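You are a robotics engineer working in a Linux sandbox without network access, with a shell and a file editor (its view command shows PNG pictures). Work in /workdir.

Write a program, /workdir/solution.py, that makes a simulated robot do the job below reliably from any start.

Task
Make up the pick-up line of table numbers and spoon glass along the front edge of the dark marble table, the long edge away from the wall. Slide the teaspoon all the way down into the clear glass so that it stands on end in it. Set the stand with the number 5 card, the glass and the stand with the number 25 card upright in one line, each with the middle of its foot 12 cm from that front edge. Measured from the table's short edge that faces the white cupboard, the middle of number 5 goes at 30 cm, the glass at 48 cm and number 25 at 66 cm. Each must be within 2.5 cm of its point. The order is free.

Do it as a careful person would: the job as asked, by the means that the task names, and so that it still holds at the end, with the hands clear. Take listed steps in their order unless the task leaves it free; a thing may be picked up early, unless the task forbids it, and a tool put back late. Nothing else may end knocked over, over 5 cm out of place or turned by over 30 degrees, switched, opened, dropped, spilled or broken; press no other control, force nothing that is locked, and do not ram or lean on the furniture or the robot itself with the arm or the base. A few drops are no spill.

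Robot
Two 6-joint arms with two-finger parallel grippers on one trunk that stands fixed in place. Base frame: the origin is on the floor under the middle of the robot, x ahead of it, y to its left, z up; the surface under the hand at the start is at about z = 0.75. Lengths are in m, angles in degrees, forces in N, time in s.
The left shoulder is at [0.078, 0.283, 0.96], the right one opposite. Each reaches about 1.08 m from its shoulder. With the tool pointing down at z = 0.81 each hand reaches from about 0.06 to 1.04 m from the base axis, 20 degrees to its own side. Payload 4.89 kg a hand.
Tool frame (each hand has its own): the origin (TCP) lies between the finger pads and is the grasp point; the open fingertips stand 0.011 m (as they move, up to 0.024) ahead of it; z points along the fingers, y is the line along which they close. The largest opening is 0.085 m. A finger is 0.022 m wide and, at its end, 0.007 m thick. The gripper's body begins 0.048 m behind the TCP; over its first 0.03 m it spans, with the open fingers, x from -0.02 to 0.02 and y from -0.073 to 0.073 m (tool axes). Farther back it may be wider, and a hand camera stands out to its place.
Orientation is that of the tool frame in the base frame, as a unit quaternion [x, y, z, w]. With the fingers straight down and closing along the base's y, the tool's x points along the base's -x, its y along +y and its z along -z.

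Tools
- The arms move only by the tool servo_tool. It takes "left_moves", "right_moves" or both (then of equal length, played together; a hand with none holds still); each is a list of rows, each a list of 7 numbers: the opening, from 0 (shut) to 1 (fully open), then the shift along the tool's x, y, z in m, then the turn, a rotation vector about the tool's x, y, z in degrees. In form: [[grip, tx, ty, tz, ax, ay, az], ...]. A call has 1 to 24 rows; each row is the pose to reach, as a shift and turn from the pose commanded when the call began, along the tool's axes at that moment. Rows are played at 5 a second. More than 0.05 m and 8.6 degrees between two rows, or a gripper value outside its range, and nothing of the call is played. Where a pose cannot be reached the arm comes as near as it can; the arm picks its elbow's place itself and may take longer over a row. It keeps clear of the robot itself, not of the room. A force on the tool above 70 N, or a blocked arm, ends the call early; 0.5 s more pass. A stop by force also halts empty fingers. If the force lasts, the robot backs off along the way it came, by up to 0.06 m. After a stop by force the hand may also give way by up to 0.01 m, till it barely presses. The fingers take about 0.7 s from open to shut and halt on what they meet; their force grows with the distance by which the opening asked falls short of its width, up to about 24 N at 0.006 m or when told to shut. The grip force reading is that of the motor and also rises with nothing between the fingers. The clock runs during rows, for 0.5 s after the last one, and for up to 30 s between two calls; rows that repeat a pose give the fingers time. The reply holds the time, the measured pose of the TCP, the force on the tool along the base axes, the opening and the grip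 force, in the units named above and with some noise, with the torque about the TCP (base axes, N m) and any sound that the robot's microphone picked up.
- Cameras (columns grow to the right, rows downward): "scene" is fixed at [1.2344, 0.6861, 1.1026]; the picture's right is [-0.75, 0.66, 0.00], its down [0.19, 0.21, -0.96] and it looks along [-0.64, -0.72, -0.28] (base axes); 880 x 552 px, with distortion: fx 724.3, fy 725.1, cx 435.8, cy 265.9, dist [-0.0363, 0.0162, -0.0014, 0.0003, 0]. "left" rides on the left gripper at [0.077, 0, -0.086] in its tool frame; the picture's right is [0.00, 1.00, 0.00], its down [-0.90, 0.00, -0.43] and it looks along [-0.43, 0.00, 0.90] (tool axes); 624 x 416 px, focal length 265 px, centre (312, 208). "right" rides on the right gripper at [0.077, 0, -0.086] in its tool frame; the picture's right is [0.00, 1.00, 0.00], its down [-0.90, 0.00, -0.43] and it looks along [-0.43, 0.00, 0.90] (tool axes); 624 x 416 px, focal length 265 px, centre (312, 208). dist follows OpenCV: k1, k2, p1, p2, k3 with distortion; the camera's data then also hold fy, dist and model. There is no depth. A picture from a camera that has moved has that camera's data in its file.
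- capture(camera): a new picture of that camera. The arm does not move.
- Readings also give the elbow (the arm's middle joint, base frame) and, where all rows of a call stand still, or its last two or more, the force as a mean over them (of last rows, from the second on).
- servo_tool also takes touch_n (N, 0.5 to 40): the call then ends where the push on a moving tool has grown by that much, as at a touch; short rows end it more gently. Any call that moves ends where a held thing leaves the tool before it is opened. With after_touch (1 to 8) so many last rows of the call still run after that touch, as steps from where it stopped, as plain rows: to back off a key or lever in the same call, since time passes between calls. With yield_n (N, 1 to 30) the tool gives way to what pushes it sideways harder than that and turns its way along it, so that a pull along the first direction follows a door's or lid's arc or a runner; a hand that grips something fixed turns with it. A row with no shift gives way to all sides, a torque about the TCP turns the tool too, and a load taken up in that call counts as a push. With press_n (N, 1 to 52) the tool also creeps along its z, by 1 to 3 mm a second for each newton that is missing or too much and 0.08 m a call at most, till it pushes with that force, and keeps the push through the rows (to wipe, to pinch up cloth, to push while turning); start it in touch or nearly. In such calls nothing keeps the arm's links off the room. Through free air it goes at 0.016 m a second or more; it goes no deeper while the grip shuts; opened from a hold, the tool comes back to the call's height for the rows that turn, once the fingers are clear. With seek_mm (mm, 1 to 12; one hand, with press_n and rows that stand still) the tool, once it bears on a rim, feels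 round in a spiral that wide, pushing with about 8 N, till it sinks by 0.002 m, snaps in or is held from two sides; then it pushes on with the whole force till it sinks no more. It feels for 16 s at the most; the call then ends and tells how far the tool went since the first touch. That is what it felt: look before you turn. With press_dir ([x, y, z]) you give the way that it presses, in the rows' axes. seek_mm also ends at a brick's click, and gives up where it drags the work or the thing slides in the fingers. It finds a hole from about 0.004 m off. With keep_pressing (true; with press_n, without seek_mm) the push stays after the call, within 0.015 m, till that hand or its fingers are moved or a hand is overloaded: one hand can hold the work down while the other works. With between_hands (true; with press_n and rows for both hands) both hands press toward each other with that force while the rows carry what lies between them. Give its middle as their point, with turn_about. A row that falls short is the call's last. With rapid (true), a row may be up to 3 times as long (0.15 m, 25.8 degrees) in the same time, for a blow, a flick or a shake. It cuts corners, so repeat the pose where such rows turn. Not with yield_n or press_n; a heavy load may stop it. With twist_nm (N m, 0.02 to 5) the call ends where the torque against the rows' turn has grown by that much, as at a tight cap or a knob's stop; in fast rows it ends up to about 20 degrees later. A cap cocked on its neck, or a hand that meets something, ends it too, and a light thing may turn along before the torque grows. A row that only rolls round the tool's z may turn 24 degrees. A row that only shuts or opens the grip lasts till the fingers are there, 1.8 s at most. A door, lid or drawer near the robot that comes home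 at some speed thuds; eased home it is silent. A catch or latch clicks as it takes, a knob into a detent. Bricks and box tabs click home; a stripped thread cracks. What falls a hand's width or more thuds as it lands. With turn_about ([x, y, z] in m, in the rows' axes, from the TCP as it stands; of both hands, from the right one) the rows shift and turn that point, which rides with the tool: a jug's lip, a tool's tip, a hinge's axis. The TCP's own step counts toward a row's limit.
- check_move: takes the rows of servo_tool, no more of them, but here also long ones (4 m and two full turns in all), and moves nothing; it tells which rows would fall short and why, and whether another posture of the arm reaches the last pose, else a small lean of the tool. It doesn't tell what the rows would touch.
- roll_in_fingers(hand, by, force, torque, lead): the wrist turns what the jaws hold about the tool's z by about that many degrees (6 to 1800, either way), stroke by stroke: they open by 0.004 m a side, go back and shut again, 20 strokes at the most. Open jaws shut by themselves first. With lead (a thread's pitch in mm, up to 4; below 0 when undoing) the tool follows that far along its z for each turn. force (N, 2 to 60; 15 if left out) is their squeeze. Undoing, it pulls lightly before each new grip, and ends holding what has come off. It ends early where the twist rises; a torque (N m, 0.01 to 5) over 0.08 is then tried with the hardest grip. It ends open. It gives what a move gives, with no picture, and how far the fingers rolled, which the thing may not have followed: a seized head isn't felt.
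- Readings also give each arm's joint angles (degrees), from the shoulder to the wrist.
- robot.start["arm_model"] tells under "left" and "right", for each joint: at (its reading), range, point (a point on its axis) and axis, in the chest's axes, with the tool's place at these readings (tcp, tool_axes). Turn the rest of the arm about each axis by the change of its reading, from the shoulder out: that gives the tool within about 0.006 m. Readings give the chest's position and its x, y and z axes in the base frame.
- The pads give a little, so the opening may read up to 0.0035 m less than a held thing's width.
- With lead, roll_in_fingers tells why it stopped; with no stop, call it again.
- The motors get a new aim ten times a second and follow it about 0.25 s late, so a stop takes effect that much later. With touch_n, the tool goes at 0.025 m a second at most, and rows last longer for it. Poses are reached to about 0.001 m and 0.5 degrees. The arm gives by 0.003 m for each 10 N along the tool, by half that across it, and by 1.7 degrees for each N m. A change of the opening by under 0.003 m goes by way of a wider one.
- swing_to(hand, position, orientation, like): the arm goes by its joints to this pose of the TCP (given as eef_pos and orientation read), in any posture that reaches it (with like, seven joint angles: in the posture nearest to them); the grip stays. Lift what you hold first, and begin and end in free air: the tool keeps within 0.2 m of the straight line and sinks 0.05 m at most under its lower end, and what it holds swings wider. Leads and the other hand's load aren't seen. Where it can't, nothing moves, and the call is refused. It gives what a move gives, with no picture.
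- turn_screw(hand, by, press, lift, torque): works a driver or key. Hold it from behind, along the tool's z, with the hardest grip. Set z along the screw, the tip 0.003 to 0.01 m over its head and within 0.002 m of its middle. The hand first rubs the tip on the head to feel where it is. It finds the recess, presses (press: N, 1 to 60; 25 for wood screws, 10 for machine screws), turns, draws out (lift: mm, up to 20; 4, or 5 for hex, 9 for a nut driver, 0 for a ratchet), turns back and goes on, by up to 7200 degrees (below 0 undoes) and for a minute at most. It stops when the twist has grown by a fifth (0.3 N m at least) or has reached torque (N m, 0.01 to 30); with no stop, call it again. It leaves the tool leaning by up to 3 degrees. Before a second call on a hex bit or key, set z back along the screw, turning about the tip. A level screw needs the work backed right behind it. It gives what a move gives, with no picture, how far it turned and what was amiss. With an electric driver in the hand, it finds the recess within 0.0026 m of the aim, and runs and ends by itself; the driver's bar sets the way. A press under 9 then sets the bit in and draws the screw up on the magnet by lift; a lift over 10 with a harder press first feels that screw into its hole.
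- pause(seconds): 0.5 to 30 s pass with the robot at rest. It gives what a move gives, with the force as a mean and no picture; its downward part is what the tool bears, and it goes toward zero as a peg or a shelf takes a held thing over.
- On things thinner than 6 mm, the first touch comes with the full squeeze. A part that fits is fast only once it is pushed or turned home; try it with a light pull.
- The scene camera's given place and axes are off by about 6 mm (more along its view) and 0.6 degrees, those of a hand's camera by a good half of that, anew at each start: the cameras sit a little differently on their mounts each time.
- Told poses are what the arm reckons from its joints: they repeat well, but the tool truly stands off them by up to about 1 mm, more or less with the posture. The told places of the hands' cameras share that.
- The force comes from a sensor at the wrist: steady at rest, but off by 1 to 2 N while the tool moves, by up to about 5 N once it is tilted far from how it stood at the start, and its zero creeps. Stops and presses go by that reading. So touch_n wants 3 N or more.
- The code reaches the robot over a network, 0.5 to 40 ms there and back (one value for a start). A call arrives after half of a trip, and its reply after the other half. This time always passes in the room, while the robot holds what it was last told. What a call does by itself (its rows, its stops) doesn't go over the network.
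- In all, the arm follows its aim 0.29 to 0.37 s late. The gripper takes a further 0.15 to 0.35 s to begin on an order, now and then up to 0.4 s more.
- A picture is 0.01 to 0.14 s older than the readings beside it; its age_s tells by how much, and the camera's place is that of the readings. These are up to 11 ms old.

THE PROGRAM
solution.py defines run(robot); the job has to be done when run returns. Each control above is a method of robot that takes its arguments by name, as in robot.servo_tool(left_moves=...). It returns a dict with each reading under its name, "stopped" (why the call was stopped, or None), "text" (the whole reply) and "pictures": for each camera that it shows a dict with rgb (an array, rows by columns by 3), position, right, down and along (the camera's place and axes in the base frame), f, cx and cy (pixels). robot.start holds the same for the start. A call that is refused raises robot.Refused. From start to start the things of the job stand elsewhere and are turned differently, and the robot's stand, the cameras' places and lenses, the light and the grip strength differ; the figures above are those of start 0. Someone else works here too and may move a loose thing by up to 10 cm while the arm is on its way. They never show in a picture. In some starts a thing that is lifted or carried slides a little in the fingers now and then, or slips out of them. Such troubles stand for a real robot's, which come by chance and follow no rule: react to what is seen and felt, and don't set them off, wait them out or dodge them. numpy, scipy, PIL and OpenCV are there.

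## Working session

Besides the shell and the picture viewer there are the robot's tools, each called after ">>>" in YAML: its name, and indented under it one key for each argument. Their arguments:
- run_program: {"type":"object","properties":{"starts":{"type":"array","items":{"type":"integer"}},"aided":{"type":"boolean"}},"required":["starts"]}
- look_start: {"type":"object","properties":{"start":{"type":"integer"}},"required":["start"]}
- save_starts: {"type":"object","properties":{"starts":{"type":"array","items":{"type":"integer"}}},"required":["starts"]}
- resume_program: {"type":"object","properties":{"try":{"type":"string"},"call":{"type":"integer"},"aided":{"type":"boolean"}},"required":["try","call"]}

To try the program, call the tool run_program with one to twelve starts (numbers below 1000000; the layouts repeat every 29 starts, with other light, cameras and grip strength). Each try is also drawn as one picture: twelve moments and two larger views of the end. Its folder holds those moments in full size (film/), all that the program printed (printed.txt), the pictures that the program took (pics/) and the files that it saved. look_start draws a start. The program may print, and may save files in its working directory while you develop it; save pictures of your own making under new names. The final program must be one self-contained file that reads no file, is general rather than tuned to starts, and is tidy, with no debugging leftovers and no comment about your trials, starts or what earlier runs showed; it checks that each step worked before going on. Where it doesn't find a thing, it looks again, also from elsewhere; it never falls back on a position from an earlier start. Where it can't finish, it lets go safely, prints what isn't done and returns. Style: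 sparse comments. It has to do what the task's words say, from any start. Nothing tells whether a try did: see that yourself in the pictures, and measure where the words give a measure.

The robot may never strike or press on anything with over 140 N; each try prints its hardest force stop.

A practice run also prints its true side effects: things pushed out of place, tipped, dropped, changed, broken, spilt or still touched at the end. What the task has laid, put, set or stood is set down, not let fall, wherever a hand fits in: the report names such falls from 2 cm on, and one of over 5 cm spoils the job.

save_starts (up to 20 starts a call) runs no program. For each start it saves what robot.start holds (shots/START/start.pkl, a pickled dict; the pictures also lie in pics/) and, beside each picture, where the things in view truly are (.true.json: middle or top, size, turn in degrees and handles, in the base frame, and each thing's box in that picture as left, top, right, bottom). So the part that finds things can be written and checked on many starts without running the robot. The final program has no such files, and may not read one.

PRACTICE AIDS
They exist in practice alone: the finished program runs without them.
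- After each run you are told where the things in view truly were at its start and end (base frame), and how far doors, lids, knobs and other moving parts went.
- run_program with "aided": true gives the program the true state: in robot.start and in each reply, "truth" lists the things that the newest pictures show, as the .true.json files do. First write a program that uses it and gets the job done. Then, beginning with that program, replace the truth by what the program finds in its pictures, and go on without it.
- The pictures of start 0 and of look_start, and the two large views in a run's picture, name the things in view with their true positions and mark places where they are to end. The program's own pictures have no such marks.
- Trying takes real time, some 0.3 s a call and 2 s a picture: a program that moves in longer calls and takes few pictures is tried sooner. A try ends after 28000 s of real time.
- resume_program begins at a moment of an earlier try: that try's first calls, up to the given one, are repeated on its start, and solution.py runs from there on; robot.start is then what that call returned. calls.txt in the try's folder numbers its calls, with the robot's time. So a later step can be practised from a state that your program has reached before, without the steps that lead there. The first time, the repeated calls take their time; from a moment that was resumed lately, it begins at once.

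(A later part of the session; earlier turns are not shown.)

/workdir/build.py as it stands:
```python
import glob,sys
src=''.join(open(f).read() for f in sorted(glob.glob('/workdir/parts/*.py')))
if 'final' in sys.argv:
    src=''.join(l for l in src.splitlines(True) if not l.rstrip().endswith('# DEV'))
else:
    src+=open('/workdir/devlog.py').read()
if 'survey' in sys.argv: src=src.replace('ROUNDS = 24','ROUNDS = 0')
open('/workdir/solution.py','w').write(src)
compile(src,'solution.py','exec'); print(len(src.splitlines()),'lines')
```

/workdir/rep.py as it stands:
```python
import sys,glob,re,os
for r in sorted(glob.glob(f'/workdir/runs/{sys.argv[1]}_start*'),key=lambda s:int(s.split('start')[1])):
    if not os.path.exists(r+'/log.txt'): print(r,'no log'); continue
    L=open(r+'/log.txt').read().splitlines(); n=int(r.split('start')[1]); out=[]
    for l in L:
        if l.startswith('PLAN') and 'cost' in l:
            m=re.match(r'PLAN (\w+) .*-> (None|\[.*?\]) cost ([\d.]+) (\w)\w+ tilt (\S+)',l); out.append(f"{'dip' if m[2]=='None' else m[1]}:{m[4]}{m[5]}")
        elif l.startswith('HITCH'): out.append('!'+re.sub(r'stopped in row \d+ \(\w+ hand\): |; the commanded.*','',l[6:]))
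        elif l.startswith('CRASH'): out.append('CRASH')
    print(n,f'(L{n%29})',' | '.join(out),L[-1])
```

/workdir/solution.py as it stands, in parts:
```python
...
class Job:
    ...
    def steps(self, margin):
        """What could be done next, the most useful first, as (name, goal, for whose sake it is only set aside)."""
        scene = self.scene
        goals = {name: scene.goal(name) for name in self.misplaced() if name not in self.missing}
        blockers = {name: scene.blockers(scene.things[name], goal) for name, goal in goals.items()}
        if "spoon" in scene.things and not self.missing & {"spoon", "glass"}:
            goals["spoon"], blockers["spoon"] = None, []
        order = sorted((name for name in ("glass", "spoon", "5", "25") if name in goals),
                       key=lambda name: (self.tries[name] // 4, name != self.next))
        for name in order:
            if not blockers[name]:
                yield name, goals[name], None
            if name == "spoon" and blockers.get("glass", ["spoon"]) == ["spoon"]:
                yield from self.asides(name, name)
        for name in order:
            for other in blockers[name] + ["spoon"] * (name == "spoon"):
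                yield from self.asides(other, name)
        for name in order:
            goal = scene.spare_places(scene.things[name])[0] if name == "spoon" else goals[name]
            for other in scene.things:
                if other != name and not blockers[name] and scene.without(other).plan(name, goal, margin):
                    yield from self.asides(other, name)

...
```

```bash
cd /workdir && python rep.py 018; grep -n -B8 -A16 -m1 "left the tool" runs/018_start16/log.txt | cut -c1-170
```

```text
11 (L11) glass:l12 | dip:l-4 | stand:r55 | stand:l55 real 299
12 (L12) glass:l24 | dip:l-4 | stand:r55 | stand:l55 real 328
13 (L13) glass:l0 | dip:l-4 | stand:r55 | stand:l55 real 327
14 (L14) glass:l12 | !the glass is not where it was | glass:l12 | dip:r-4 | stand:r55 | stand:l55 real 339
15 (L15) glass:r0 | dip:l-4 | stand:r55 | stand:l55 real 316
16 (L16) glass:l24 | dip:r-12 | !the spoon is not where it was | dip:r-4 | !the held thing left the tool | dip:r-4 | stand:l65 | stand:l55 real 410
17 (L17) glass:r0 | dip:r-4 | stand:r55 | stand:r55 real 299
18 (L18) glass:l12 | !the glass is not where it was | glass:l24 | dip:l-4 | stand:r55 | stand:l55 real 328
19 (L19) glass:r0 | dip:r-4 | stand:l55 | stand:l55 real 327
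20 (L20) glass:l24 | dip:l-4 | stand:r55 | stand:l55 real 308
27 (L27) glass:r0 | dip:l-4 | stand:r65 | stand:r55 real 313
28 (L28) glass:l24 | dip:l-4 | stand:l55 | stand:r55 real 305
106- found spoon shows  [0.53 off 1.1 err [1.2 0.7] 0.4deg]
107-  t129.2 r 0.7125 0.0105 0.8201 y14.4 t-3.6 w0.0853 g0.1 F[-0.4, 0.2, -0.2] M[-0.01, -0.06, 0.01]   
108- view 27 right
109- found spoon shows  [0.58 off 0.7 err [0.6 0.5] 0.4deg]
110-  t131.4 r 0.7125 0.0108 0.8202 y14.5 t-4.4 w0.0244 g0.1 F[-0.4, 0.1, -0.4] M[-0.01, -0.04, 0.0]   
111-  t134.1 r 0.7123 0.0112 0.7808 y14.5 t-3.9 w0.0244 g0.0 F[0.2, -0.3, -0.1] M[0.04, 0.04, 0.01] {'touch_n': 3.0}  
112-  t136.4 r 0.7122 0.0111 0.7749 y14.5 t-3.9 w0.0244 g0.5 F[-0.5, -0.2, 0.4] M[0.0, -0.04, 0.0] {'touch_n': 3.0} stopped in row 9 (right hand): the force on the tool c
113-  t138.3 r 0.7123 0.0111 0.7753 y14.5 t-3.8 w0.0084 g34.2 F[0.3, -0.1, 0.4] M[-0.02, 0.0, 0.01]   
114:  t140.5 r 0.7121 0.0106 0.8100 y14.5 t-3.9 w0.0000 g27.6 F[-0.7, 0.5, -0.2] M[-0.06, -0.08, 0.0]  stopped in row 6 (right hand): the held thing left the tool; the co
115-stopped in row 6 (right hand): the held thing left the tool; the commanded pose is now the measured one
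116-  t142.5 r 0.7120 0.0107 0.8553 y14.5 t-3.9 w0.0000 g27.0 F[-0.4, 0.0, -1.2] M[0.01, -0.05, -0.01]   
117-  t144.0 r 0.7117 0.0102 0.8903 y14.4 t-4.0 w0.0853 g0.0 F[0.0, 0.8, -0.9] M[-0.12, 0.02, -0.01]   
118-  t145.9 r 0.7120 0.0107 1.0000 y14.4 t-4.0 w0.0853 g0.1 F[-1.2, 0.7, -0.2] M[-0.1, -0.17, -0.01]   
119-HITCH stopped in row 6 (right hand): the held thing left the tool; the commanded pose is now the measured one
120-  t147.9 r 0.6220 -0.0983 1.0197 y10.2 t-5.0 w0.0853 g0.1 F[-0.3, 0.0, -0.8] M[0.01, 0.0, -0.01]   
121- view 28 right
122- found glass shows  [0.49 off 3.3 err [1.6 2.6]]
123-leaning 0.2 321
124-  t150.0 r 0.6852 0.0034 1.0199 y10.3 t-5.0 w0.0853 g0.0 F[-1.3, 0.0, -0.2] M[-0.01, -0.17, 0.0]   
125- view 29 right
126- found spoon shows  [0.46 off 3.7 err [2.7 0.7] 0.8deg]
127-  t153.8 r 0.4821 -0.2987 0.9990 y-30.4 t31.5 w0.0853 g0.1 F[-1.1, 0.9, 1.3] M[-0.06, -0.04, -0.04]   
128- view 30 right
129- found stand shows  [0.58 off 1.9 err [ 0.6 -0. ]]
130- cardturn s0.56 new 104 old 98 true 104.0
```

View /workdir/runs/018_start16/film.png

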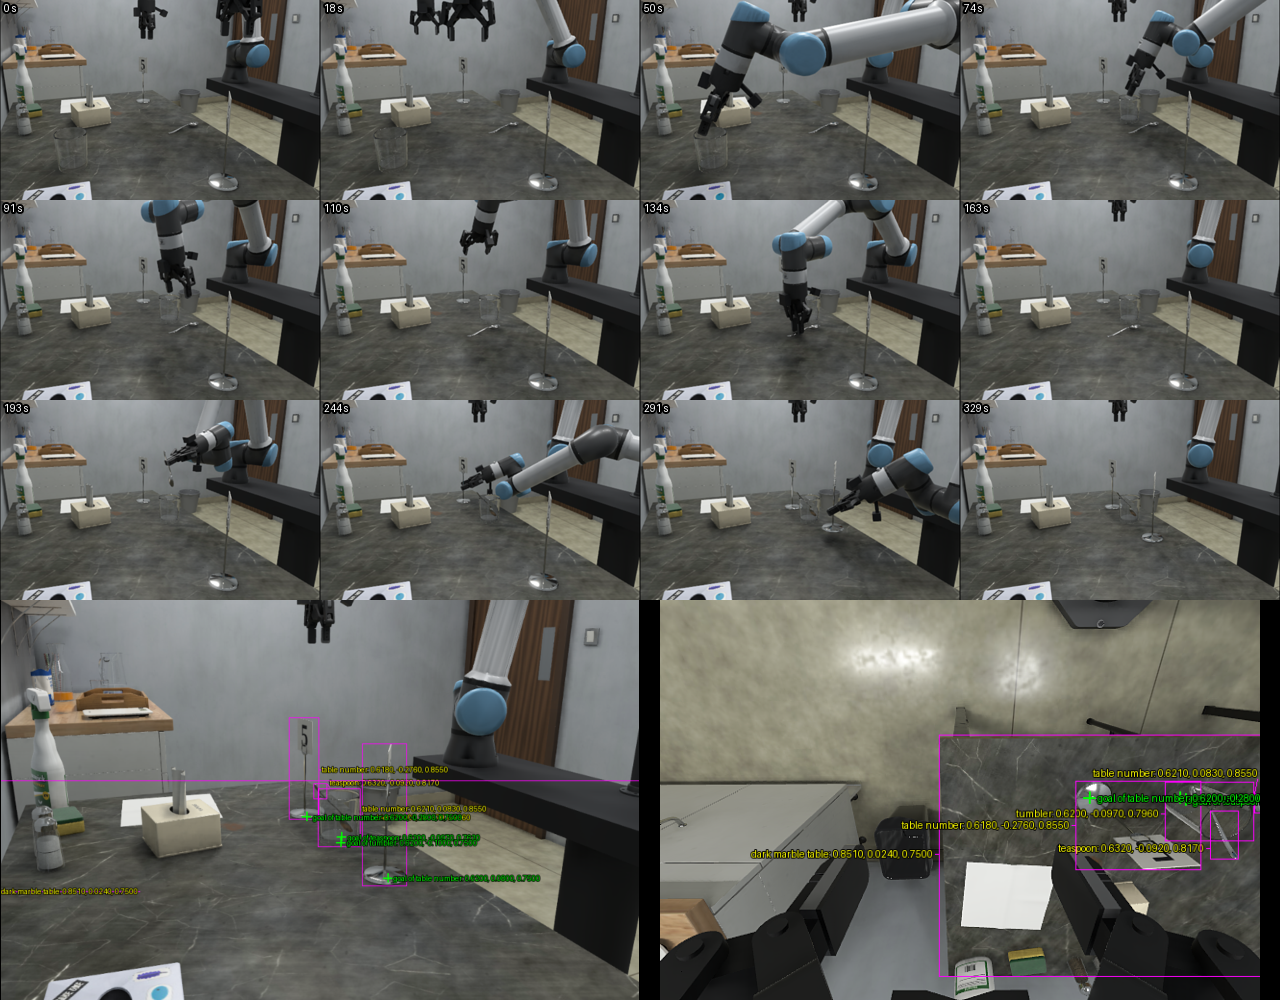

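```bash
cd /workdir && for f in runs/0{08,09,1?}_*/log.txt; do awk -v f=$f '/^PLAN/{t=$2} /^HITCH/{print t, ($0 ~ /left the tool|slipped/ ? "slip" : $0 ~ /not where/ ? "moved" : "other")}' $f; done 2>/dev/null | sort | uniq -c; ls runs | wc -l; grep -l "TRUTH table number" runs/01[3-8]*/log.txt | wc -l;  grep -h "TRUTH table number" runs/01[3-8]*/log.txt | grep -v "tilt 0 " | head
```

```text
      8 glass moved
      2 glass slip
     60 spoon moved
     12 spoon other
     27 spoon slip
      1 stand slip
108
30
```

```bash
cd /workdir && for f in runs/0{08,09,1?}_*/log.txt; do awk -v f=$f '/^PLAN/{t=$2} /^HITCH/{if(t=="stand")print f,NR,$0}' $f; done 2>/dev/null; f=$(for f in runs/0{08,09,1?}_*/log.txt; do awk -v f=$f '/^PLAN/{t=$2} /^HITCH/{if(t=="stand")print f}' $f; done 2>/dev/null | head -1); n=$(awk '/^PLAN/{t=$2} /^HITCH/{if(t=="stand"){print NR; exit}}' $f); sed -n "$((n-14)),$((n+12))p" $f | cut -c1-170; cat $(dirname $f)/printed.txt | tail -5
```

```text
runs/012_start16/log.txt 57 HITCH stopped in row 9 (left hand): the held thing left the tool; the commanded pose is now the measured one
 view 14 left
 found stand shows  [0.65 off 0.9 err [2. 0.]]
  t50.3 l 0.5474 -0.3665 0.8437 y-9.9 t55.3 w0.0853 g0.0 F[1.0, -1.1, -1.1] M[0.09, -0.06, 0.1]   
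 view 15 left
 found stand shows  [0.67 off 0.9 err [ 2.7 -0.5]]
  t51.9 l 0.5485 -0.3671 0.8436 y-9.9 t55.1 w0.0853 g0.0 F[1.3, -1.7, -1.2] M[0.15, -0.03, 0.16]   
  t55.9 l 0.6220 -0.3806 0.8143 y-9.8 t54.6 w0.0853 g0.1 F[0.5, -1.5, -1.4] M[0.13, -0.12, 0.18] {'touch_n': 3.0}  
  t58.4 l 0.6214 -0.3807 0.8144 y-10.0 t54.7 w0.0036 g29.7 F[1.4, -1.2, -1.6] M[0.11, -0.08, 0.11]   
  t60.2 l 0.6217 -0.3807 0.8491 y-10.0 t54.7 w0.0036 g30.2 F[1.0, -1.3, -2.9] M[0.11, -0.11, 0.1]   
  t62.7 l 0.6173 -0.2772 0.8493 y-10.0 t54.8 w0.0000 g27.2 F[1.3, -1.4, -1.6] M[0.12, -0.06, 0.13]  stopped in row 9 (left hand): the held thing left the tool; the comman
stopped in row 9 (left hand): the held thing left the tool; the commanded pose is now the measured one
  t65.2 l 0.5424 -0.2636 0.8797 y-10.0 t54.9 w0.0000 g27.2 F[1.9, -1.3, -1.8] M[0.1, -0.04, 0.07]   
  t67.3 l 0.4924 -0.2552 0.9001 y-10.1 t32.6 w0.0853 g0.1 F[1.1, -1.3, -1.0] M[0.18, 0.05, 0.07]   
  t69.3 l 0.4846 -0.2530 0.9996 y-9.9 t10.1 w0.0853 g0.0 F[-0.2, -1.0, -0.5] M[0.15, -0.03, -0.01]   
HITCH stopped in row 9 (left hand): the held thing left the tool; the commanded pose is now the measured one
  t73.2 l 0.8447 0.0967 1.0208 y9.6 t19.8 w0.0853 g0.1 F[0.6, -1.0, -0.2] M[0.15, 0.06, 0.04]   
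 view 16 left
TRUTH table number [0.624, -0.381, 0.855] -> [0.621, -0.329, 0.855] yaw -79.0 tilt 0 tcp-dist 0.51 w0.085
 found glass shows  [0.44 off 0.9 err [ 0.  -0.8]]
leaning 0.32 156
  t76.8 l 0.9163 0.2548 1.0199 y-59.7 t20.2 w0.0853 g0.1 F[-0.7, -0.5, -0.5] M[0.05, -0.09, 0.04]   
 view 17 left
 found glass shows  [0.48 off 1.9 err [0.5 1. ]]
leaning 0.48 104
  t81.5 l 0.4807 0.5399 1.1306 y-0.2 t0.0 w0.0853 g0.1 F[-0.2, -0.2, -0.5] M[0.05, -0.03, 0.01]   
  t86.6 r 0.8963 0.0113 1.0199 y49.9 t19.8 w0.0853 g0.0 F[-0.8, 0.3, -0.1] M[-0.01, -0.16, -0.05]   
 view 18 right
Looking again: stopped in row 9 (left hand): the held thing left the tool; the commanded pose is now the measured one
Not done: glass is not seen at its place; the spoon is not in the glass
```

```bash
cd /workdir && python build.py && sed -i 's/order = sorted((name for name in ("glass", "spoon", "5", "25") if name in goals),/order = sorted((name for name in ("25", "5", "glass", "spoon") if name in goals),/' solution.py && grep -c '"25", "5", "glass", "spoon"' solution.py
```

```text
1686 lines
1
```

>>> run_program:
  starts: [40,41,42,43,44,45,47,48,49,50,51,52]
  aided: true

```text
start 40: the program ran to its end; ended at 250 s after 126 calls; force stops 0; side effects: none; picture: runs/019_start40/film.png
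truly, at the start (base frame, m): teaspoon middle [0.819, 0.032, 0.757], turned 59.0 degrees; glass top [0.94, 0.148, 0.762], turned -87.0 degrees; tumbler middle [0.94, 0.148, 0.796], turned -87.0 degrees; dark marble table top [0.951, 0.074, 0.75], turned -90.0 degrees; table number middle [0.806, 0.297, 0.855], turned -59.0 degrees; table number middle [0.829, -0.362, 0.855], turned 63.0 degrees
truly, at the end (base frame, m): teaspoon middle [0.727, -0.06, 0.817], turned 126.0 degrees; glass top [0.721, -0.049, 0.762], turned -87.0 degrees; tumbler middle [0.721, -0.049, 0.796], turned -87.0 degrees; dark marble table top [0.951, 0.074, 0.75], turned -90.0 degrees; table number middle [0.721, 0.128, 0.855], turned -58.0 degrees; table number middle [0.718, -0.228, 0.855], turned 63.0 degrees
Done.

start 41: the program ran to its end; ended at 314 s after 151 calls; force stops 0; side effects: none; picture: runs/019_start41/film.png
truly, at the start (base frame, m): teaspoon middle [0.83, 0.168, 0.757], turned -48.0 degrees; glass top [0.998, 0.204, 0.762], turned -108.0 degrees; tumbler middle [0.998, 0.204, 0.796], turned -108.0 degrees; dark marble table top [0.951, 0.024, 0.75], turned -90.0 degrees; table number middle [0.824, 0.516, 0.855], turned -57.0 degrees; table number middle [0.766, -0.224, 0.855], turned -62.0 degrees
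truly, at the end (base frame, m): teaspoon middle [0.732, -0.098, 0.817], turned -173.0 degrees; glass top [0.72, -0.101, 0.762], turned -101.0 degrees; tumbler middle [0.72, -0.101, 0.796], turned -101.0 degrees; dark marble table top [0.951, 0.024, 0.75], turned -90.0 degrees; table number middle [0.729, 0.086, 0.855], turned -58.0 degrees; table number middle [0.721, -0.279, 0.855], turned -62.0 degrees
truly, parts that move: spray bottle trigger turns from 0 (shut) to 20 (open) degrees: -0 at the start, -0 to -0 on the way, -0 at the end
Looking again: stopped in row 14 (left hand): the held thing left the tool; the commanded pose is now the measured one
Done.

start 42: the program ran to its end; ended at 260 s after 124 calls; force stops 0; side effects: none; picture: runs/019_start42/film.png
truly, at the start (base frame, m): teaspoon middle [0.628, 0.317, 0.757], turned 54.0 degrees; glass top [0.814, 0.012, 0.762], turned 96.0 degrees; tumbler middle [0.814, 0.012, 0.796], turned 96.0 degrees; dark marble table top [0.851, 0.074, 0.75], turned -90.0 degrees; table number middle [0.711, 0.468, 0.855], turned 113.0 degrees; table number middle [0.576, -0.432, 0.855], turned -164.0 degrees
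truly, at the end (base frame, m): teaspoon middle [0.611, -0.059, 0.817], turned 37.0 degrees; glass top [0.621, -0.051, 0.762], turned 95.0 degrees; tumbler middle [0.621, -0.051, 0.796], turned 95.0 degrees; dark marble table top [0.851, 0.074, 0.75], turned -90.0 degrees; table number middle [0.619, 0.13, 0.855], turned 114.0 degrees; table number middle [0.62, -0.229, 0.855], turned -164.0 degrees
Done.

start 43: the program ran to its end; ended at 243 s after 120 calls; force stops 0; side effects: none; picture: runs/019_start43/film.png
truly, at the start (base frame, m): teaspoon middle [0.692, 0.077, 0.757], turned -119.0 degrees; glass top [0.931, 0.259, 0.762], turned 163.0 degrees; tumbler middle [0.931, 0.259, 0.796], turned 163.0 degrees; dark marble table top [0.951, 0.074, 0.75], turned -90.0 degrees; table number middle [0.746, 0.52, 0.855], turned -55.0 degrees; table number middle [0.748, -0.309, 0.855], turned -98.0 degrees
truly, at the end (base frame, m): teaspoon middle [0.73, -0.044, 0.817], turned -146.0 degrees; glass top [0.719, -0.051, 0.762], turned 163.0 degrees; tumbler middle [0.719, -0.051, 0.796], turned 163.0 degrees; dark marble table top [0.951, 0.074, 0.75], turned -90.0 degrees; table number middle [0.719, 0.129, 0.855], turned -54.0 degrees; table number middle [0.719, -0.23, 0.855], turned -98.0 degrees
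Done.

start 44: the program ran to its end; ended at 242 s after 120 calls; force stops 0; side effects: none; picture: runs/019_start44/film.png
truly, at the start (base frame, m): teaspoon middle [0.949, 0.287, 0.757], turned -99.0 degrees; glass top [0.745, -0.138, 0.762], turned 76.0 degrees; tumbler middle [0.745, -0.138, 0.796], turned 76.0 degrees; dark marble table top [0.901, 0.074, 0.75], turned -90.0 degrees; table number middle [0.735, 0.326, 0.855], turned -13.0 degrees; table number middle [0.708, -0.348, 0.855], turned -80.0 degrees; open paper napkin middle [0.94, -0.38, 0.751], its own corners [[0.843, -0.268, 0.75], [0.828, -0.477, 0.75], [1.037, -0.492, 0.75], [1.052, -0.283, 0.75]], 100% lying open; standing paper napkin middle [0.949, -0.14, 0.84], its own corners [[0.948, -0.108, 0.79], [0.953, -0.172, 0.79], [0.955, -0.182, 0.888], [0.942, -0.099, 0.888]], 8% lying open
truly, at the end (base frame, m): teaspoon middle [0.682, -0.048, 0.817], turned -172.0 degrees; glass top [0.67, -0.049, 0.762], turned 76.0 degrees; tumbler middle [0.67, -0.049, 0.796], turned 76.0 degrees; dark marble table top [0.901, 0.074, 0.75], turned -90.0 degrees; table number middle [0.67, 0.129, 0.855], turned -12.0 degrees; table number middle [0.669, -0.229, 0.855], turned -78.0 degrees
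truly, parts that move: spray bottle trigger turns from 0 (shut) to 20 (open) degrees: -0 at the start, -0 to -0 on the way, -0 at the end
Done.

start 45: the program ran to its end; ended at 510 s after 270 calls; force stops 0; side effects: none; picture: runs/019_start45/film.png
truly, at the start (base frame, m): teaspoon middle [0.61, 0.005, 0.757], turned -166.0 degrees; glass top [0.992, 0.125, 0.762], turned -31.0 degrees; tumbler middle [0.992, 0.125, 0.796], turned -31.0 degrees; dark marble table top [0.851, 0.024, 0.75], turned -90.0 degrees; table number middle [0.679, 0.33, 0.855], turned 56.0 degrees; table number middle [0.624, -0.381, 0.855], turned -76.0 degrees; standing paper napkin middle [0.899, -0.19, 0.84], its own corners [[0.898, -0.158, 0.79], [0.903, -0.222, 0.79], [0.905, -0.232, 0.888], [0.892, -0.149, 0.888]], 8% lying open; open paper napkin middle [0.89, -0.43, 0.751], its own corners [[0.793, -0.318, 0.75], [0.778, -0.527, 0.75], [0.987, -0.542, 0.75], [1.002, -0.333, 0.75]], 100% lying open; full napkin box middle [0.9, -0.19, 0.785], turned -82.0 degrees; full napkin box base middle [0.9, -0.19, 0.757], turned -82.0 degrees
truly, at the end (base frame, m): teaspoon middle [0.633, -0.095, 0.817], turned -162.0 degrees; glass top [0.621, -0.1, 0.762], turned -27.0 degrees; tumbler middle [0.621, -0.1, 0.796], turned -27.0 degrees; dark marble table top [0.851, 0.024, 0.75], turned -90.0 degrees; table number middle [0.62, 0.081, 0.855], turned 56.0 degrees; table number middle [0.619, -0.28, 0.855], turned -76.0 degrees
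truly, parts that move: spray bottle trigger turns from 0 (shut) to 20 (open) degrees: -0 at the start, -0 to -0 on the way, -0 at the end
Done.

start 47: the program ran to its end; ended at 232 s after 116 calls; force stops 0; side effects: none; picture: runs/019_start47/film.png
truly, at the start (base frame, m): teaspoon middle [0.894, 0.272, 0.757], turned 122.0 degrees; glass top [0.889, 0.047, 0.762], turned -37.0 degrees; tumbler middle [0.889, 0.047, 0.796], turned -37.0 degrees; table number middle [0.711, 0.461, 0.855], turned 54.0 degrees; table number middle [0.681, -0.434, 0.855], turned -169.0 degrees
truly, at the end (base frame, m): teaspoon middle [0.731, -0.005, 0.817], turned 149.0 degrees; glass top [0.72, 0.001, 0.762], turned -33.0 degrees; tumbler middle [0.72, 0.001, 0.796], turned -33.0 degrees; dark marble table top [0.951, 0.124, 0.75], turned -90.0 degrees; table number middle [0.714, 0.186, 0.855], turned 51.0 degrees; table number middle [0.72, -0.177, 0.855], turned -169.0 degrees
Done.

start 48: the program ran to its end; ended at 648 s after 312 calls; force stops 0; side effects: none; picture: runs/019_start48/film.png
truly, at the start (base frame, m): teaspoon middle [0.669, 0.216, 0.757], turned -27.0 degrees; glass top [0.676, 0.025, 0.762], turned 173.0 degrees; tumbler middle [0.676, 0.025, 0.796], turned 173.0 degrees; dark marble table top [0.901, 0.074, 0.75], turned -90.0 degrees; table number middle [0.717, 0.374, 0.855], turned 81.0 degrees; table number middle [0.617, -0.3, 0.855], turned -96.0 degrees; standing paper napkin middle [0.949, -0.14, 0.84], its own corners [[0.948, -0.108, 0.79], [0.953, -0.172, 0.79], [0.955, -0.182, 0.888], [0.942, -0.099, 0.888]], 8% lying open
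truly, at the end (base frame, m): teaspoon middle [0.684, -0.05, 0.818], turned -174.0 degrees; glass top [0.671, -0.05, 0.762], turned 174.0 degrees; tumbler middle [0.671, -0.05, 0.796], turned 174.0 degrees; dark marble table top [0.901, 0.074, 0.75], turned -90.0 degrees; table number middle [0.675, 0.138, 0.855], turned 71.0 degrees; table number middle [0.672, -0.228, 0.855], turned -95.0 degrees
truly, parts that move: spray bottle trigger turns from 0 (shut) to 20 (open) degrees: -0 at the start, -0 to -0 on the way, -0 at the end
Looking again: the fingers did not meet the table by the spoon
Looking again: the fingers did not meet the table by the spoon
Looking again: the fingers did not meet the table by the spoon
Looking again: the fingers did not meet the table by the spoon
Looking again: the fingers did not meet the table by the spoon
Looking again: the fingers did not meet the table by the spoon
Looking again: the spoon does not sit right in the fingers
Done.

start 49: the program ran to its end; ended at 276 s after 137 calls; force stops 0; side effects: none; picture: runs/019_start49/film.png
truly, at the start (base frame, m): teaspoon middle [0.837, 0.241, 0.757], turned -154.0 degrees; glass top [0.913, 0.013, 0.762], turned 104.0 degrees; tumbler middle [0.913, 0.013, 0.796], turned 104.0 degrees; dark marble table top [0.851, 0.024, 0.75], turned -90.0 degrees; table number middle [0.849, 0.348, 0.855], turned -168.0 degrees; table number middle [0.662, -0.352, 0.855], turned -3.0 degrees; standing paper napkin middle [0.899, -0.19, 0.84], its own corners [[0.898, -0.158, 0.79], [0.903, -0.222, 0.79], [0.905, -0.232, 0.888], [0.892, -0.149, 0.888]], 8% lying open; full napkin box middle [0.9, -0.19, 0.785], turned -82.0 degrees; full napkin box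 base middle [0.9, -0.19, 0.757], turned -82.0 degrees
truly, at the end (base frame, m): teaspoon middle [0.632, -0.096, 0.817], turned -176.0 degrees; glass top [0.62, -0.097, 0.762], turned 104.0 degrees; tumbler middle [0.62, -0.097, 0.796], turned 104.0 degrees; dark marble table top [0.851, 0.024, 0.75], turned -90.0 degrees; table number middle [0.619, 0.081, 0.855], turned -169.0 degrees; table number middle [0.619, -0.28, 0.855], turned -3.0 degrees
truly, parts that move: spray bottle trigger turns from 0 (shut) to 20 (open) degrees: -0 at the start, -0 to -0 on the way, -0 at the end
Done.

start 50: the program ran to its end; ended at 225 s after 116 calls; force stops 0; side effects: none; picture: runs/019_start50/film.png
truly, at the start (base frame, m): teaspoon middle [0.627, 0.16, 0.757], turned -151.0 degrees; glass top [0.797, -0.128, 0.762], turned 108.0 degrees; tumbler middle [0.797, -0.128, 0.796], turned 108.0 degrees; dark marble table top [0.901, 0.124, 0.75], turned -90.0 degrees; table number middle [0.693, 0.312, 0.855], turned 37.0 degrees; table number middle [0.665, -0.336, 0.855], turned -152.0 degrees
truly, at the end (base frame, m): teaspoon middle [0.682, 0.003, 0.817], turned -172.0 degrees; glass top [0.67, 0.0, 0.762], turned 109.0 degrees; tumbler middle [0.67, 0.0, 0.796], turned 109.0 degrees; dark marble table top [0.901, 0.124, 0.75], turned -90.0 degrees; table number middle [0.669, 0.181, 0.855], turned 37.0 degrees; table number middle [0.67, -0.18, 0.855], turned -152.0 degrees
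truly, parts that move: spray bottle trigger turns from 0 (shut) to 20 (open) degrees: -0 at the start, -0 to -0 on the way, -0 at the end
Done.

start 51: the program ran to its end; ended at 334 s after 163 calls; force stops 0; side effects: none; picture: runs/019_start51/film.png
truly, at the start (base frame, m): teaspoon middle [0.777, -0.067, 0.757], turned -94.0 degrees; glass top [0.886, 0.169, 0.762], turned -92.0 degrees; tumbler middle [0.886, 0.169, 0.796], turned -92.0 degrees; dark marble table top [0.901, 0.074, 0.75], turned -90.0 degrees; table number middle [0.64, 0.515, 0.855], turned 57.0 degrees; table number middle [0.76, -0.382, 0.855], turned -26.0 degrees; standing paper napkin middle [0.949, -0.14, 0.84], its own corners [[0.948, -0.108, 0.79], [0.953, -0.172, 0.79], [0.955, -0.182, 0.888], [0.942, -0.099, 0.888]], 8% lying open; full napkin box middle [0.95, -0.14, 0.785], turned -82.0 degrees; boxed napkin stack middle [0.95, -0.14, 0.772]
truly, at the end (base frame, m): teaspoon middle [0.684, -0.048, 0.817], turned -177.0 degrees; glass top [0.671, -0.049, 0.762], turned -93.0 degrees; tumbler middle [0.671, -0.049, 0.796], turned -93.0 degrees; dark marble table top [0.901, 0.074, 0.75], turned -90.0 degrees; table number middle [0.668, 0.131, 0.855], turned 56.0 degrees; table number middle [0.669, -0.23, 0.855], turned -27.0 degrees
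Looking again: the glass is not where it was
Done.

start 52: the program ran to its end; ended at 239 s after 121 calls; force stops 0; side effects: none; picture: runs/019_start52/film.png
truly, at the start (base frame, m): teaspoon middle [0.636, 0.269, 0.757], turned -155.0 degrees; glass top [0.895, 0.268, 0.762], turned -58.0 degrees; tumbler middle [0.895, 0.268, 0.796], turned -58.0 degrees; dark marble table top [0.901, 0.124, 0.75], turned -90.0 degrees; table number middle [0.618, 0.507, 0.855], turned -59.0 degrees; table number middle [0.783, -0.315, 0.855], turned 106.0 degrees; standing paper napkin middle [0.949, -0.09, 0.84], its own corners [[0.948, -0.058, 0.79], [0.953, -0.122, 0.79], [0.955, -0.132, 0.888], [0.942, -0.049, 0.888]], 8% lying open
truly, at the end (base frame, m): teaspoon middle [0.683, -0.001, 0.818], turned -173.0 degrees; glass top [0.67, -0.001, 0.762], turned -57.0 degrees; tumbler middle [0.67, -0.001, 0.796], turned -57.0 degrees; dark marble table top [0.901, 0.124, 0.75], turned -90.0 degrees; table number middle [0.669, 0.181, 0.855], turned -59.0 degrees; table number middle [0.67, -0.18, 0.855], turned 107.0 degrees
truly, parts that move: spray bottle trigger turns from 0 (shut) to 20 (open) degrees: -0 at the start, -0 to -0 on the way, -0 at the end
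Done.
```

```bash
cd /workdir && python rep.py 019; grep -n -B7 -A1 "^HITCH" runs/019_start48/log.txt | cut -c1-210 | head -75
```

```text
40 (L11) stand:l55 | stand:r55 | dip:l-4 | glass:l24 real 343
41 (L12) stand:l55 | stand:r55 | glass:l24 | !the held thing left the tool | glass:l24 | dip:l-4 real 407
42 (L13) stand:l55 | stand:r55 | glass:l0 | dip:l-4 real 323
43 (L14) stand:r55 | glass:l12 | dip:r-4 | stand:l55 real 300
44 (L15) stand:r55 | stand:r55 | glass:r0 | dip:l-4 real 308
45 (L16) stand:l55 | stand:l65 | glass:l24 | glass:r0 | glass:r0 | glass:r0 | glass:r0 | glass:r0 | glass:r0 | stand:r55 | dip:r-4 | stand:r55 real 610
47 (L18) stand:l55 | stand:r55 | glass:l12 | dip:l-4 real 321
48 (L19) stand:l65 | stand:l55 | glass:r0 | dip:r-4 | !the fingers did not meet the table by the spoon | dip:r-4 | !the fingers did not meet the table by the spoon | dip:r-4 | !the fingers did not meet the table by the spoon | dip:r-4 | !the fingers did not meet the table by the spoon | dip:r-4 | !the fingers did not meet the table by the spoon | dip:r-4 | !the fingers did not meet the table by the spoon | dip:r-4 | !the spoon does not sit right in the fingers | spoon:l20 | dip:l-4 real 691
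49 (L20) stand:l55 | stand:l55 | stand:r55 | glass:r24 | dip:l-4 real 372
50 (L21) stand:l55 | glass:r0 | dip:l-4 | stand:l55 real 284
51 (L22) stand:l55 | stand:r55 | glass:l0 | !the glass is not where it was | glass:l0 | spoon:r12 | dip:r-4 real 452
52 (L23) stand:l55 | stand:r55 | glass:l0 | dip:l-4 real 311
124- found spoon shows  [0.55 off 0.7 err [-1.   2.2] -0.4deg]
125-  t169.2 r 0.6423 0.2312 0.8203 y152.8 t-4.0 w0.0244 g0.1 F[0.7, -0.2, 0.7] M[0.07, 0.1, 0.01]   
126-  t171.9 r 0.6422 0.2312 0.7802 y152.8 t-4.0 w0.0244 g0.0 F[0.4, -0.2, 0.9] M[0.05, 0.07, 0.0] {'touch_n': 3.0}  
127-  t175.1 r 0.6444 0.2328 0.7791 y153.3 t-4.2 w0.0244 g0.0 F[0.3, -0.2, 0.0] M[0.06, 0.05, 0.01] {'touch_n': 3.0}  
128-  t177.0 r 0.6418 0.2306 0.8111 y152.8 t-3.7 w0.0244 g0.1 F[0.7, -0.7, 0.2] M[0.11, 0.11, 0.0]   
129-  t178.7 r 0.6439 0.2312 0.8892 y152.3 t-4.1 w0.0853 g0.0 F[0.3, -0.2, 0.2] M[0.03, 0.04, 0.0]   
130-  t180.6 r 0.6453 0.2297 1.0006 y153.3 t-4.0 w0.0853 g0.1 F[0.5, -0.1, 0.3] M[0.01, 0.06, 0.01]   
131:HITCH the fingers did not meet the table by the spoon
132-  t183.3 r 0.6716 -0.0464 1.0201 y150.1 t-4.8 w0.0853 g0.0 F[0.6, 0.1, 0.1] M[0.01, 0.1, 0.02]   
--
158- found spoon shows  [0.55 off 0.4 err [-0.6  2.1] -0.1deg]
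159-  t216.8 r 0.6425 0.2309 0.8196 y152.9 t-3.9 w0.0240 g0.0 F[0.6, 0.1, 0.4] M[-0.02, 0.08, 0.01]   
160-  t219.5 r 0.6432 0.2313 0.7813 y153.0 t-3.7 w0.0240 g0.0 F[0.6, -0.2, 1.5] M[0.05, 0.11, 0.02] {'touch_n': 3.0}  
161-  t222.8 r 0.6455 0.2327 0.7788 y152.8 t-4.2 w0.0240 g0.1 F[0.5, -0.4, 1.4] M[0.07, 0.09, 0.01] {'touch_n': 3.0}  
162-  t224.7 r 0.6417 0.2297 0.8102 y152.9 t-4.1 w0.0240 g0.1 F[0.5, -0.3, 0.0] M[0.05, 0.03, 0.0]   
163-  t226.4 r 0.6431 0.2308 0.8903 y152.9 t-4.5 w0.0853 g0.1 F[0.7, 0.3, 0.0] M[-0.03, 0.09, 0.01]   
164-  t228.3 r 0.6450 0.2294 1.0000 y152.5 t-3.7 w0.0853 g0.1 F[0.4, -0.5, 0.4] M[0.07, 0.05, 0.01]   
165:HITCH the fingers did not meet the table by the spoon
166-  t231.2 r 0.6719 -0.0492 1.0208 y150.1 t-4.8 w0.0853 g0.1 F[0.6, 0.0, 0.5] M[0.03, 0.12, 0.01]   
--
193- found spoon shows  [0.56 off 0.8 err [-0.4  1.9] -0.0deg]
194-  t264.4 r 0.6427 0.2312 0.8201 y152.5 t-4.0 w0.0236 g0.1 F[0.3, -0.2, 0.6] M[0.05, 0.05, 0.01]   
195-  t267.1 r 0.6432 0.2309 0.7812 y152.5 t-4.0 w0.0236 g0.1 F[0.2, 0.0, 1.4] M[0.03, 0.03, 0.03] {'touch_n': 3.0}  
196-  t270.4 r 0.6455 0.2330 0.7780 y152.8 t-4.2 w0.0236 g0.0 F[0.2, -0.1, 0.6] M[0.05, 0.04, 0.02] {'touch_n': 3.0}  
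197-  t272.4 r 0.6412 0.2297 0.8107 y152.9 t-3.7 w0.0236 g0.0 F[0.6, -0.4, 0.3] M[0.06, 0.09, 0.01]   
198-  t274.1 r 0.6432 0.2310 0.8898 y153.1 t-3.9 w0.0853 g0.0 F[0.1, -0.8, 0.0] M[0.14, 0.0, -0.01]   
199-  t276.0 r 0.6423 0.2294 0.9996 y152.7 t-4.1 w0.0853 g0.0 F[0.8, -0.2, 0.6] M[0.06, 0.11, 0.02]   
200:HITCH the fingers did not meet the table by the spoon
201-  t278.9 r 0.6706 -0.0478 1.0212 y149.8 t-5.0 w0.0853 g0.1 F[0.3, -0.2, 0.7] M[0.07, 0.06, 0.03]   
--
227- found spoon shows  [0.59 off 0.3 err [-1.2  2.3] -0.3deg]
228-  t313.0 r 0.6427 0.2318 0.8200 y160.6 t-4.2 w0.0260 g0.0 F[0.5, -0.8, 0.4] M[0.12, 0.07, 0.01]   
229-  t315.7 r 0.6433 0.2311 0.7808 y160.8 t-4.0 w0.0260 g0.0 F[0.2, 0.0, 1.2] M[0.04, 0.02, 0.04] {'touch_n': 3.0}  
230-  t318.8 r 0.6436 0.2322 0.7763 y160.7 t-4.0 w0.0260 g0.2 F[0.2, -0.2, 0.5] M[0.04, 0.03, 0.02] {'touch_n': 3.0}  
231-  t320.8 r 0.6410 0.2302 0.8128 y160.6 t-3.3 w0.0260 g0.1 F[0.0, -0.5, 0.3] M[0.09, -0.02, 0.0]   
232-  t322.5 r 0.6433 0.2306 0.8902 y160.6 t-4.4 w0.0853 g0.1 F[0.4, -0.2, 0.1] M[0.05, 0.02, 0.01]   
233-  t324.4 r 0.6441 0.2293 0.9999 y160.8 t-3.8 w0.0853 g0.1 F[0.6, -0.6, 0.2] M[0.1, 0.08, 0.01]   
234:HITCH the fingers did not meet the table by the spoon
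235-  t327.3 r 0.6710 -0.0484 1.0197 y160.3 t-4.7 w0.0853 g0.0 F[0.2, -0.2, 0.4] M[0.06, 0.04, 0.04]   
--
261- found spoon shows  [0.60 off 0.7 err [-0.7  1.7] -0.0deg]
262-  t361.1 r 0.6431 0.2303 0.8202 y160.9 t-3.4 w0.0260 g0.1 F[0.0, -0.5, 0.3] M[0.11, -0.01, 0.03]   
263-  t363.8 r 0.6429 0.2304 0.7808 y161.3 t-4.3 w0.0260 g0.0 F[0.5, -0.4, 0.9] M[0.08, 0.08, 0.03] {'touch_n': 3.0}  
264-  t367.1 r 0.6437 0.2323 0.7759 y160.9 t-4.0 w0.0260 g0.1 F[0.2, -0.3, 0.6] M[0.06, 0.04, 0.01] {'touch_n': 3.0}  
265-  t369.0 r 0.6422 0.2306 0.8135 y160.7 t-4.2 w0.0260 g0.1 F[0.3, -0.1, 0.0] M[0.02, 0.04, 0.0]   
266-  t370.7 r 0.6438 0.2305 0.8899 y161.4 t-4.2 w0.0853 g0.1 F[0.3, -0.7, 0.2] M[0.1, 0.03, 0.0]   
267-  t372.6 r 0.6428 0.2291 0.9989 y160.9 t-4.3 w0.0853 g0.1 F[0.4, -0.8, 0.1] M[0.11, 0.07, 0.02]   
268:HITCH the fingers did not meet the table by the spoon
269-  t375.4 r 0.6733 -0.0458 1.0198 y160.1 t-4.6 w0.0853 g0.1 F[0.1, 0.1, 0.6] M[0.01, 0.03, -0.01]   
--
295- found spoon shows  [0.57 off 0.0 err [-0.9  2.2] -0.0deg]
296-  t409.1 r 0.6430 0.2311 0.8196 y160.5 t-4.1 w0.0268 g0.1 F[0.4, -0.6, 0.7] M[0.12, 0.05, 0.0]   
297-  t411.8 r 0.6430 0.2314 0.7817 y160.5 t-4.0 w0.0268 g0.0 F[0.1, -0.6, 0.4] M[0.1, 0.02, 0.03] {'touch_n': 3.0}  
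298-  t415.1 r 0.6451 0.2321 0.7757 y160.5 t-4.1 w0.0268 g0.1 F[0.1, -0.5, 0.7] M[0.1, 0.02, 0.03] {'touch_n': 3.0}  
299-  t417.1 r 0.6418 0.2298 0.8130 y161.0 t-3.7 w0.0268 g0.0 F[0.3, -0.3, 0.3] M[0.05, 0.03, 0.0]   
300-  t418.8 r 0.6442 0.2300 0.8905 y161.0 t-3.8 w0.0853 g0.0 F[0.3, -1.1, 0.1] M[0.18, 0.04, 0.0]   
301-  t420.7 r 0.6448 0.2297 0.9993 y160.6 t-4.2 w0.0853 g0.0 F[0.2, -0.8, -0.2] M[0.14, 0.01, 0.01]   
302:HITCH the fingers did not meet the table by the spoon
303-  t423.4 r 0.6680 -0.0482 1.0202 y159.7 t-5.2 w0.0853 g0.1 F[0.6, 0.0, 0.1] M[-0.01, 0.07, 0.01]   
--
338-  t469.5 r 0.6437 0.2312 0.8764 y160.4 t-4.3 w0.0027 g20.6 F[0.6, -0.7, -0.3] M[0.1, 0.09, 0.0]   
339-  t474.8 r 0.6431 0.2309 0.7866 y160.4 t-4.1 w0.0027 g20.0 F[0.4, -0.3, 0.5] M[0.06, 0.08, 0.04] {'touch_n': 6.0}  
340-  t477.7 r 0.6437 0.2317 0.7756 y160.4 t-4.1 w0.0027 g20.2 F[0.6, -0.6, 1.2] M[0.13, 0.05, 0.02] {'touch_n': 6.0} stopped in row 12 (right hand): the force on the tool changed by as much as was asked; the c
341-  t479.4 r 0.6437 0.2316 0.7756 y160.4 t-4.1 w0.0240 g0.0 F[0.1, -0.5, 0.7] M[0.09, 0.01, 0.03]   
342-  t481.6 r 0.6436 0.2314 0.8205 y160.4 t-4.1 w0.0240 g0.1 F[0.5, -0.5, -0.4] M[0.08, 0.06, 0.01]   
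343-  t483.3 r 0.6434 0.2311 0.8900 y160.3 t-4.3 w0.0853 g0.1 F[0.8, -0.5, 0.0] M[0.07, 0.12, 0.0]   
344-  t485.2 r 0.6440 0.2309 1.0001 y160.4 t-4.1 w0.0853 g0.1 F[0.5, -0.4, -0.2] M[0.1, 0.05, -0.01]   
345:HITCH the spoon does not sit right in the fingers
346-  t488.1 r 0.6703 -0.0486 1.0190 y160.1 t-4.8 w0.0853 g0.1 F[0.4, -0.3, 0.0] M[0.07, 0.05, 0.0]   
```

```bash
cd /workdir && grep -E "^PLAN|HITCH|leaning|spot" runs/019_start45/log.txt | cut -c1-170; echo; grep -E "^PLAN|HITCH|TRUTH teasp|held" runs/019_start48/log.txt | cut -c1-170
```

```text
PLAN stand [0.679 0.33 ] -> [0.62  0.081] cost 0.33 left tilt 55 yaw -50 -> [-50.  55.] real 64
PLAN stand [ 0.622 -0.38 ] -> [ 0.619 -0.279] cost 0.22 left tilt 65 yaw -20 -> [-20.  65.] real 118
PLAN glass [0.99  0.124] -> [ 0.619 -0.099] cost 0.86 left tilt 24 yaw -20 -> [-20.  24.] real 168
PLAN spoon [0.61  0.006] -> None None real 219
PLAN spoon [0.61  0.006] -> [0.8   0.201] None real 219
PLAN spoon [0.61  0.006] -> [0.64  0.281] None real 219
PLAN spoon [0.61  0.006] -> [0.72  0.281] None real 219
PLAN spoon [0.61  0.006] -> [0.8   0.201] None real 220
PLAN spoon [0.61  0.006] -> [0.64  0.281] None real 220
PLAN spoon [0.61  0.006] -> [0.72  0.281] None real 220
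PLAN glass [ 0.621 -0.103] -> [ 0.759 -0.079] cost 0.14 right tilt 0 yaw 0 -> [0. 0.] real 220
PLAN spoon [0.61  0.006] -> None None real 259
PLAN glass [ 0.758 -0.08 ] -> [ 0.619 -0.099] cost 0.14 right tilt 0 yaw 0 -> [0. 0.] real 259
PLAN spoon [0.61  0.006] -> None None real 294
PLAN spoon [0.61  0.006] -> [0.8   0.201] None real 294
PLAN spoon [0.61  0.006] -> [0.64  0.281] None real 294
PLAN spoon [0.61  0.006] -> [0.72  0.281] None real 294
PLAN spoon [0.61  0.006] -> [0.8   0.201] None real 294
PLAN spoon [0.61  0.006] -> [0.64  0.281] None real 294
PLAN spoon [0.61  0.006] -> [0.72  0.281] None real 294
PLAN glass [ 0.618 -0.097] -> [ 0.759 -0.079] cost 0.14 right tilt 0 yaw 0 -> [0. 0.] real 295
PLAN spoon [0.61  0.006] -> None None real 334
PLAN glass [ 0.756 -0.081] -> [ 0.619 -0.099] cost 0.14 right tilt 0 yaw 0 -> [0. 0.] real 334
PLAN spoon [0.61  0.006] -> None None real 368
PLAN spoon [0.61  0.006] -> [0.8   0.201] None real 368
PLAN spoon [0.61  0.006] -> [0.64  0.281] None real 368
PLAN spoon [0.61  0.006] -> [0.72  0.281] None real 368
PLAN spoon [0.61  0.006] -> [0.8   0.201] None real 368
PLAN spoon [0.61  0.006] -> [0.64  0.281] None real 368
PLAN spoon [0.61  0.006] -> [0.72  0.281] None real 368
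PLAN glass [ 0.622 -0.1  ] -> [ 0.759 -0.079] cost 0.14 right tilt 0 yaw 0 -> [0. 0.] real 370
PLAN spoon [0.61  0.006] -> None None real 406
PLAN glass [ 0.757 -0.08 ] -> [ 0.619 -0.099] cost 0.14 right tilt 0 yaw 0 -> [0. 0.] real 406
PLAN spoon [0.61  0.006] -> None None real 443
PLAN spoon [0.61  0.006] -> [0.8   0.201] None real 444
PLAN spoon [0.61  0.006] -> [0.64  0.281] None real 444
PLAN spoon [0.61  0.006] -> [0.72  0.281] None real 444
PLAN spoon [0.61  0.006] -> [0.8   0.201] None real 444
PLAN spoon [0.61  0.006] -> [0.64  0.281] None real 444
PLAN spoon [0.61  0.006] -> [0.72  0.281] None real 444
PLAN stand [0.619 0.08 ] -> [0.68  0.241] cost 0.22 right tilt 55 yaw -20 -> [-20.  55.] real 446
PLAN spoon [0.61  0.006] -> None cost 1.65 right tilt -4 yaw 22 -> [20. 68.] real 487
leaning 0.43 16
leaning 0.45 20
PLAN stand [0.68  0.241] -> [0.62  0.081] cost 0.23 right tilt 55 yaw -20 -> [-20.  55.] real 555
leaning 0.42 16
leaning 0.4 18

PLAN stand [0.718 0.374] -> [0.672 0.132] cost 0.74 left tilt 65 yaw -30 -> [-40.  65.] real 61
PLAN stand [ 0.618 -0.299] -> [ 0.672 -0.228] cost 0.11 left tilt 55 yaw -10 -> [-10.  55.] real 120
PLAN glass [0.676 0.026] -> [ 0.672 -0.048] cost 0.24 right tilt 0 yaw 60 -> [60.  0.] real 166
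PLAN spoon [0.67  0.217] -> None cost 2.53 right tilt -4 yaw 153 -> [40. 68.] real 214
HITCH the fingers did not meet the table by the spoon
PLAN spoon [0.669 0.217] -> None cost 3.62 right tilt -4 yaw 153 -> [140.  62.] real 262
HITCH the fingers did not meet the table by the spoon
PLAN spoon [0.669 0.217] -> None cost 4.40 right tilt -4 yaw 153 -> [140.  62.] real 305
HITCH the fingers did not meet the table by the spoon
PLAN spoon [0.669 0.217] -> None cost 5.01 right tilt -4 yaw 161 -> [140.  62.] real 356
HITCH the fingers did not meet the table by the spoon
PLAN spoon [0.669 0.217] -> None cost 5.87 right tilt -4 yaw 161 -> [140.  62.] real 407
HITCH the fingers did not meet the table by the spoon
PLAN spoon [0.669 0.217] -> None cost 6.63 right tilt -4 yaw 161 -> [140.  62.] real 455
HITCH the fingers did not meet the table by the spoon
PLAN spoon [0.669 0.217] -> None cost 7.54 right tilt -4 yaw 161 -> [140.  62.] real 495
TRUTH teaspoon [0.669, 0.216, 0.757] -> [0.67, 0.218, 0.795] yaw -29.0 tilt 87 tcp-dist 0.03 w0.003
held 0.14 [ 0.1    -0.0022 -0.0084] swing -18.6
HITCH the spoon does not sit right in the fingers
TRUTH teaspoon [0.67, 0.218, 0.795] -> [0.668, 0.212, 0.757] yaw -39.0 tilt 13 tcp-dist 0.37 w0.085
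PLAN spoon [0.667 0.214] -> None None real 568
PLAN spoon [0.667 0.214] -> [0.732 0.332] cost 2.62 left tilt 20 yaw -38 -> [-140.   20.] real 568
TRUTH teaspoon [0.668, 0.212, 0.757] -> [0.728, 0.336, 0.757] yaw -158.0 tilt 13 tcp-dist 0.26 w0.085
PLAN spoon [0.73  0.337] -> None cost 1.00 left tilt -4 yaw 24 -> [10. 68.] real 621
TRUTH teaspoon [0.728, 0.336, 0.757] -> [0.728, 0.337, 0.792] yaw -158.0 tilt 14 tcp-dist 0.03 w0.008
held 0.31 [0.0971 0.0021 0.0263] swing 1.9
TRUTH teaspoon [0.728, 0.337, 0.792] -> [0.675, -0.048, 0.947] yaw -177.0 tilt 74 tcp-dist 0.03 w0.008
held 0.26 [0.1014 0.0034 0.0404] swing 9.4
TRUTH teaspoon [0.675, -0.048, 0.947] -> [0.657, -0.056, 0.93] yaw -175.0 tilt 65 tcp-dist 0.03 w0.008
TRUTH teaspoon [0.657, -0.056, 0.93] -> [0.684, -0.05, 0.818] yaw -174.0 tilt 54 tcp-dist 0.20 w0.085
```

```bash
cd /workdir && grep -nE "17[0-9]\.[0-9]" runs/019_start48/calls.txt | cut -c1-150 | head; cat > solution.py <<'EOF'
import numpy as np
def run(robot):
    s = robot.start
    print({k: v for k, v in s.items() if 'joint' in k or 'elbow' in k or 'eef' in k})
    r = robot.check_move(right_moves=[[0.28, 0, 0, d, 0, 0, 0] for d in (0.002, 0.005, 0.01, 0.02)])
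    print([k for k in r]); print(r['text'][:900])
    r = robot.servo_tool(right_moves=[[0.28, 0, 0, 0.001 * d, 0, 0, 0] for d in range(1, 13)], touch_n=3.0)
    print(r['text'][:900])
EOF
```

```text
88:88 171.9 s servo_tool
89:89 175.1 s servo_tool
90:90 177.0 s servo_tool
91:91 178.7 s servo_tool
```

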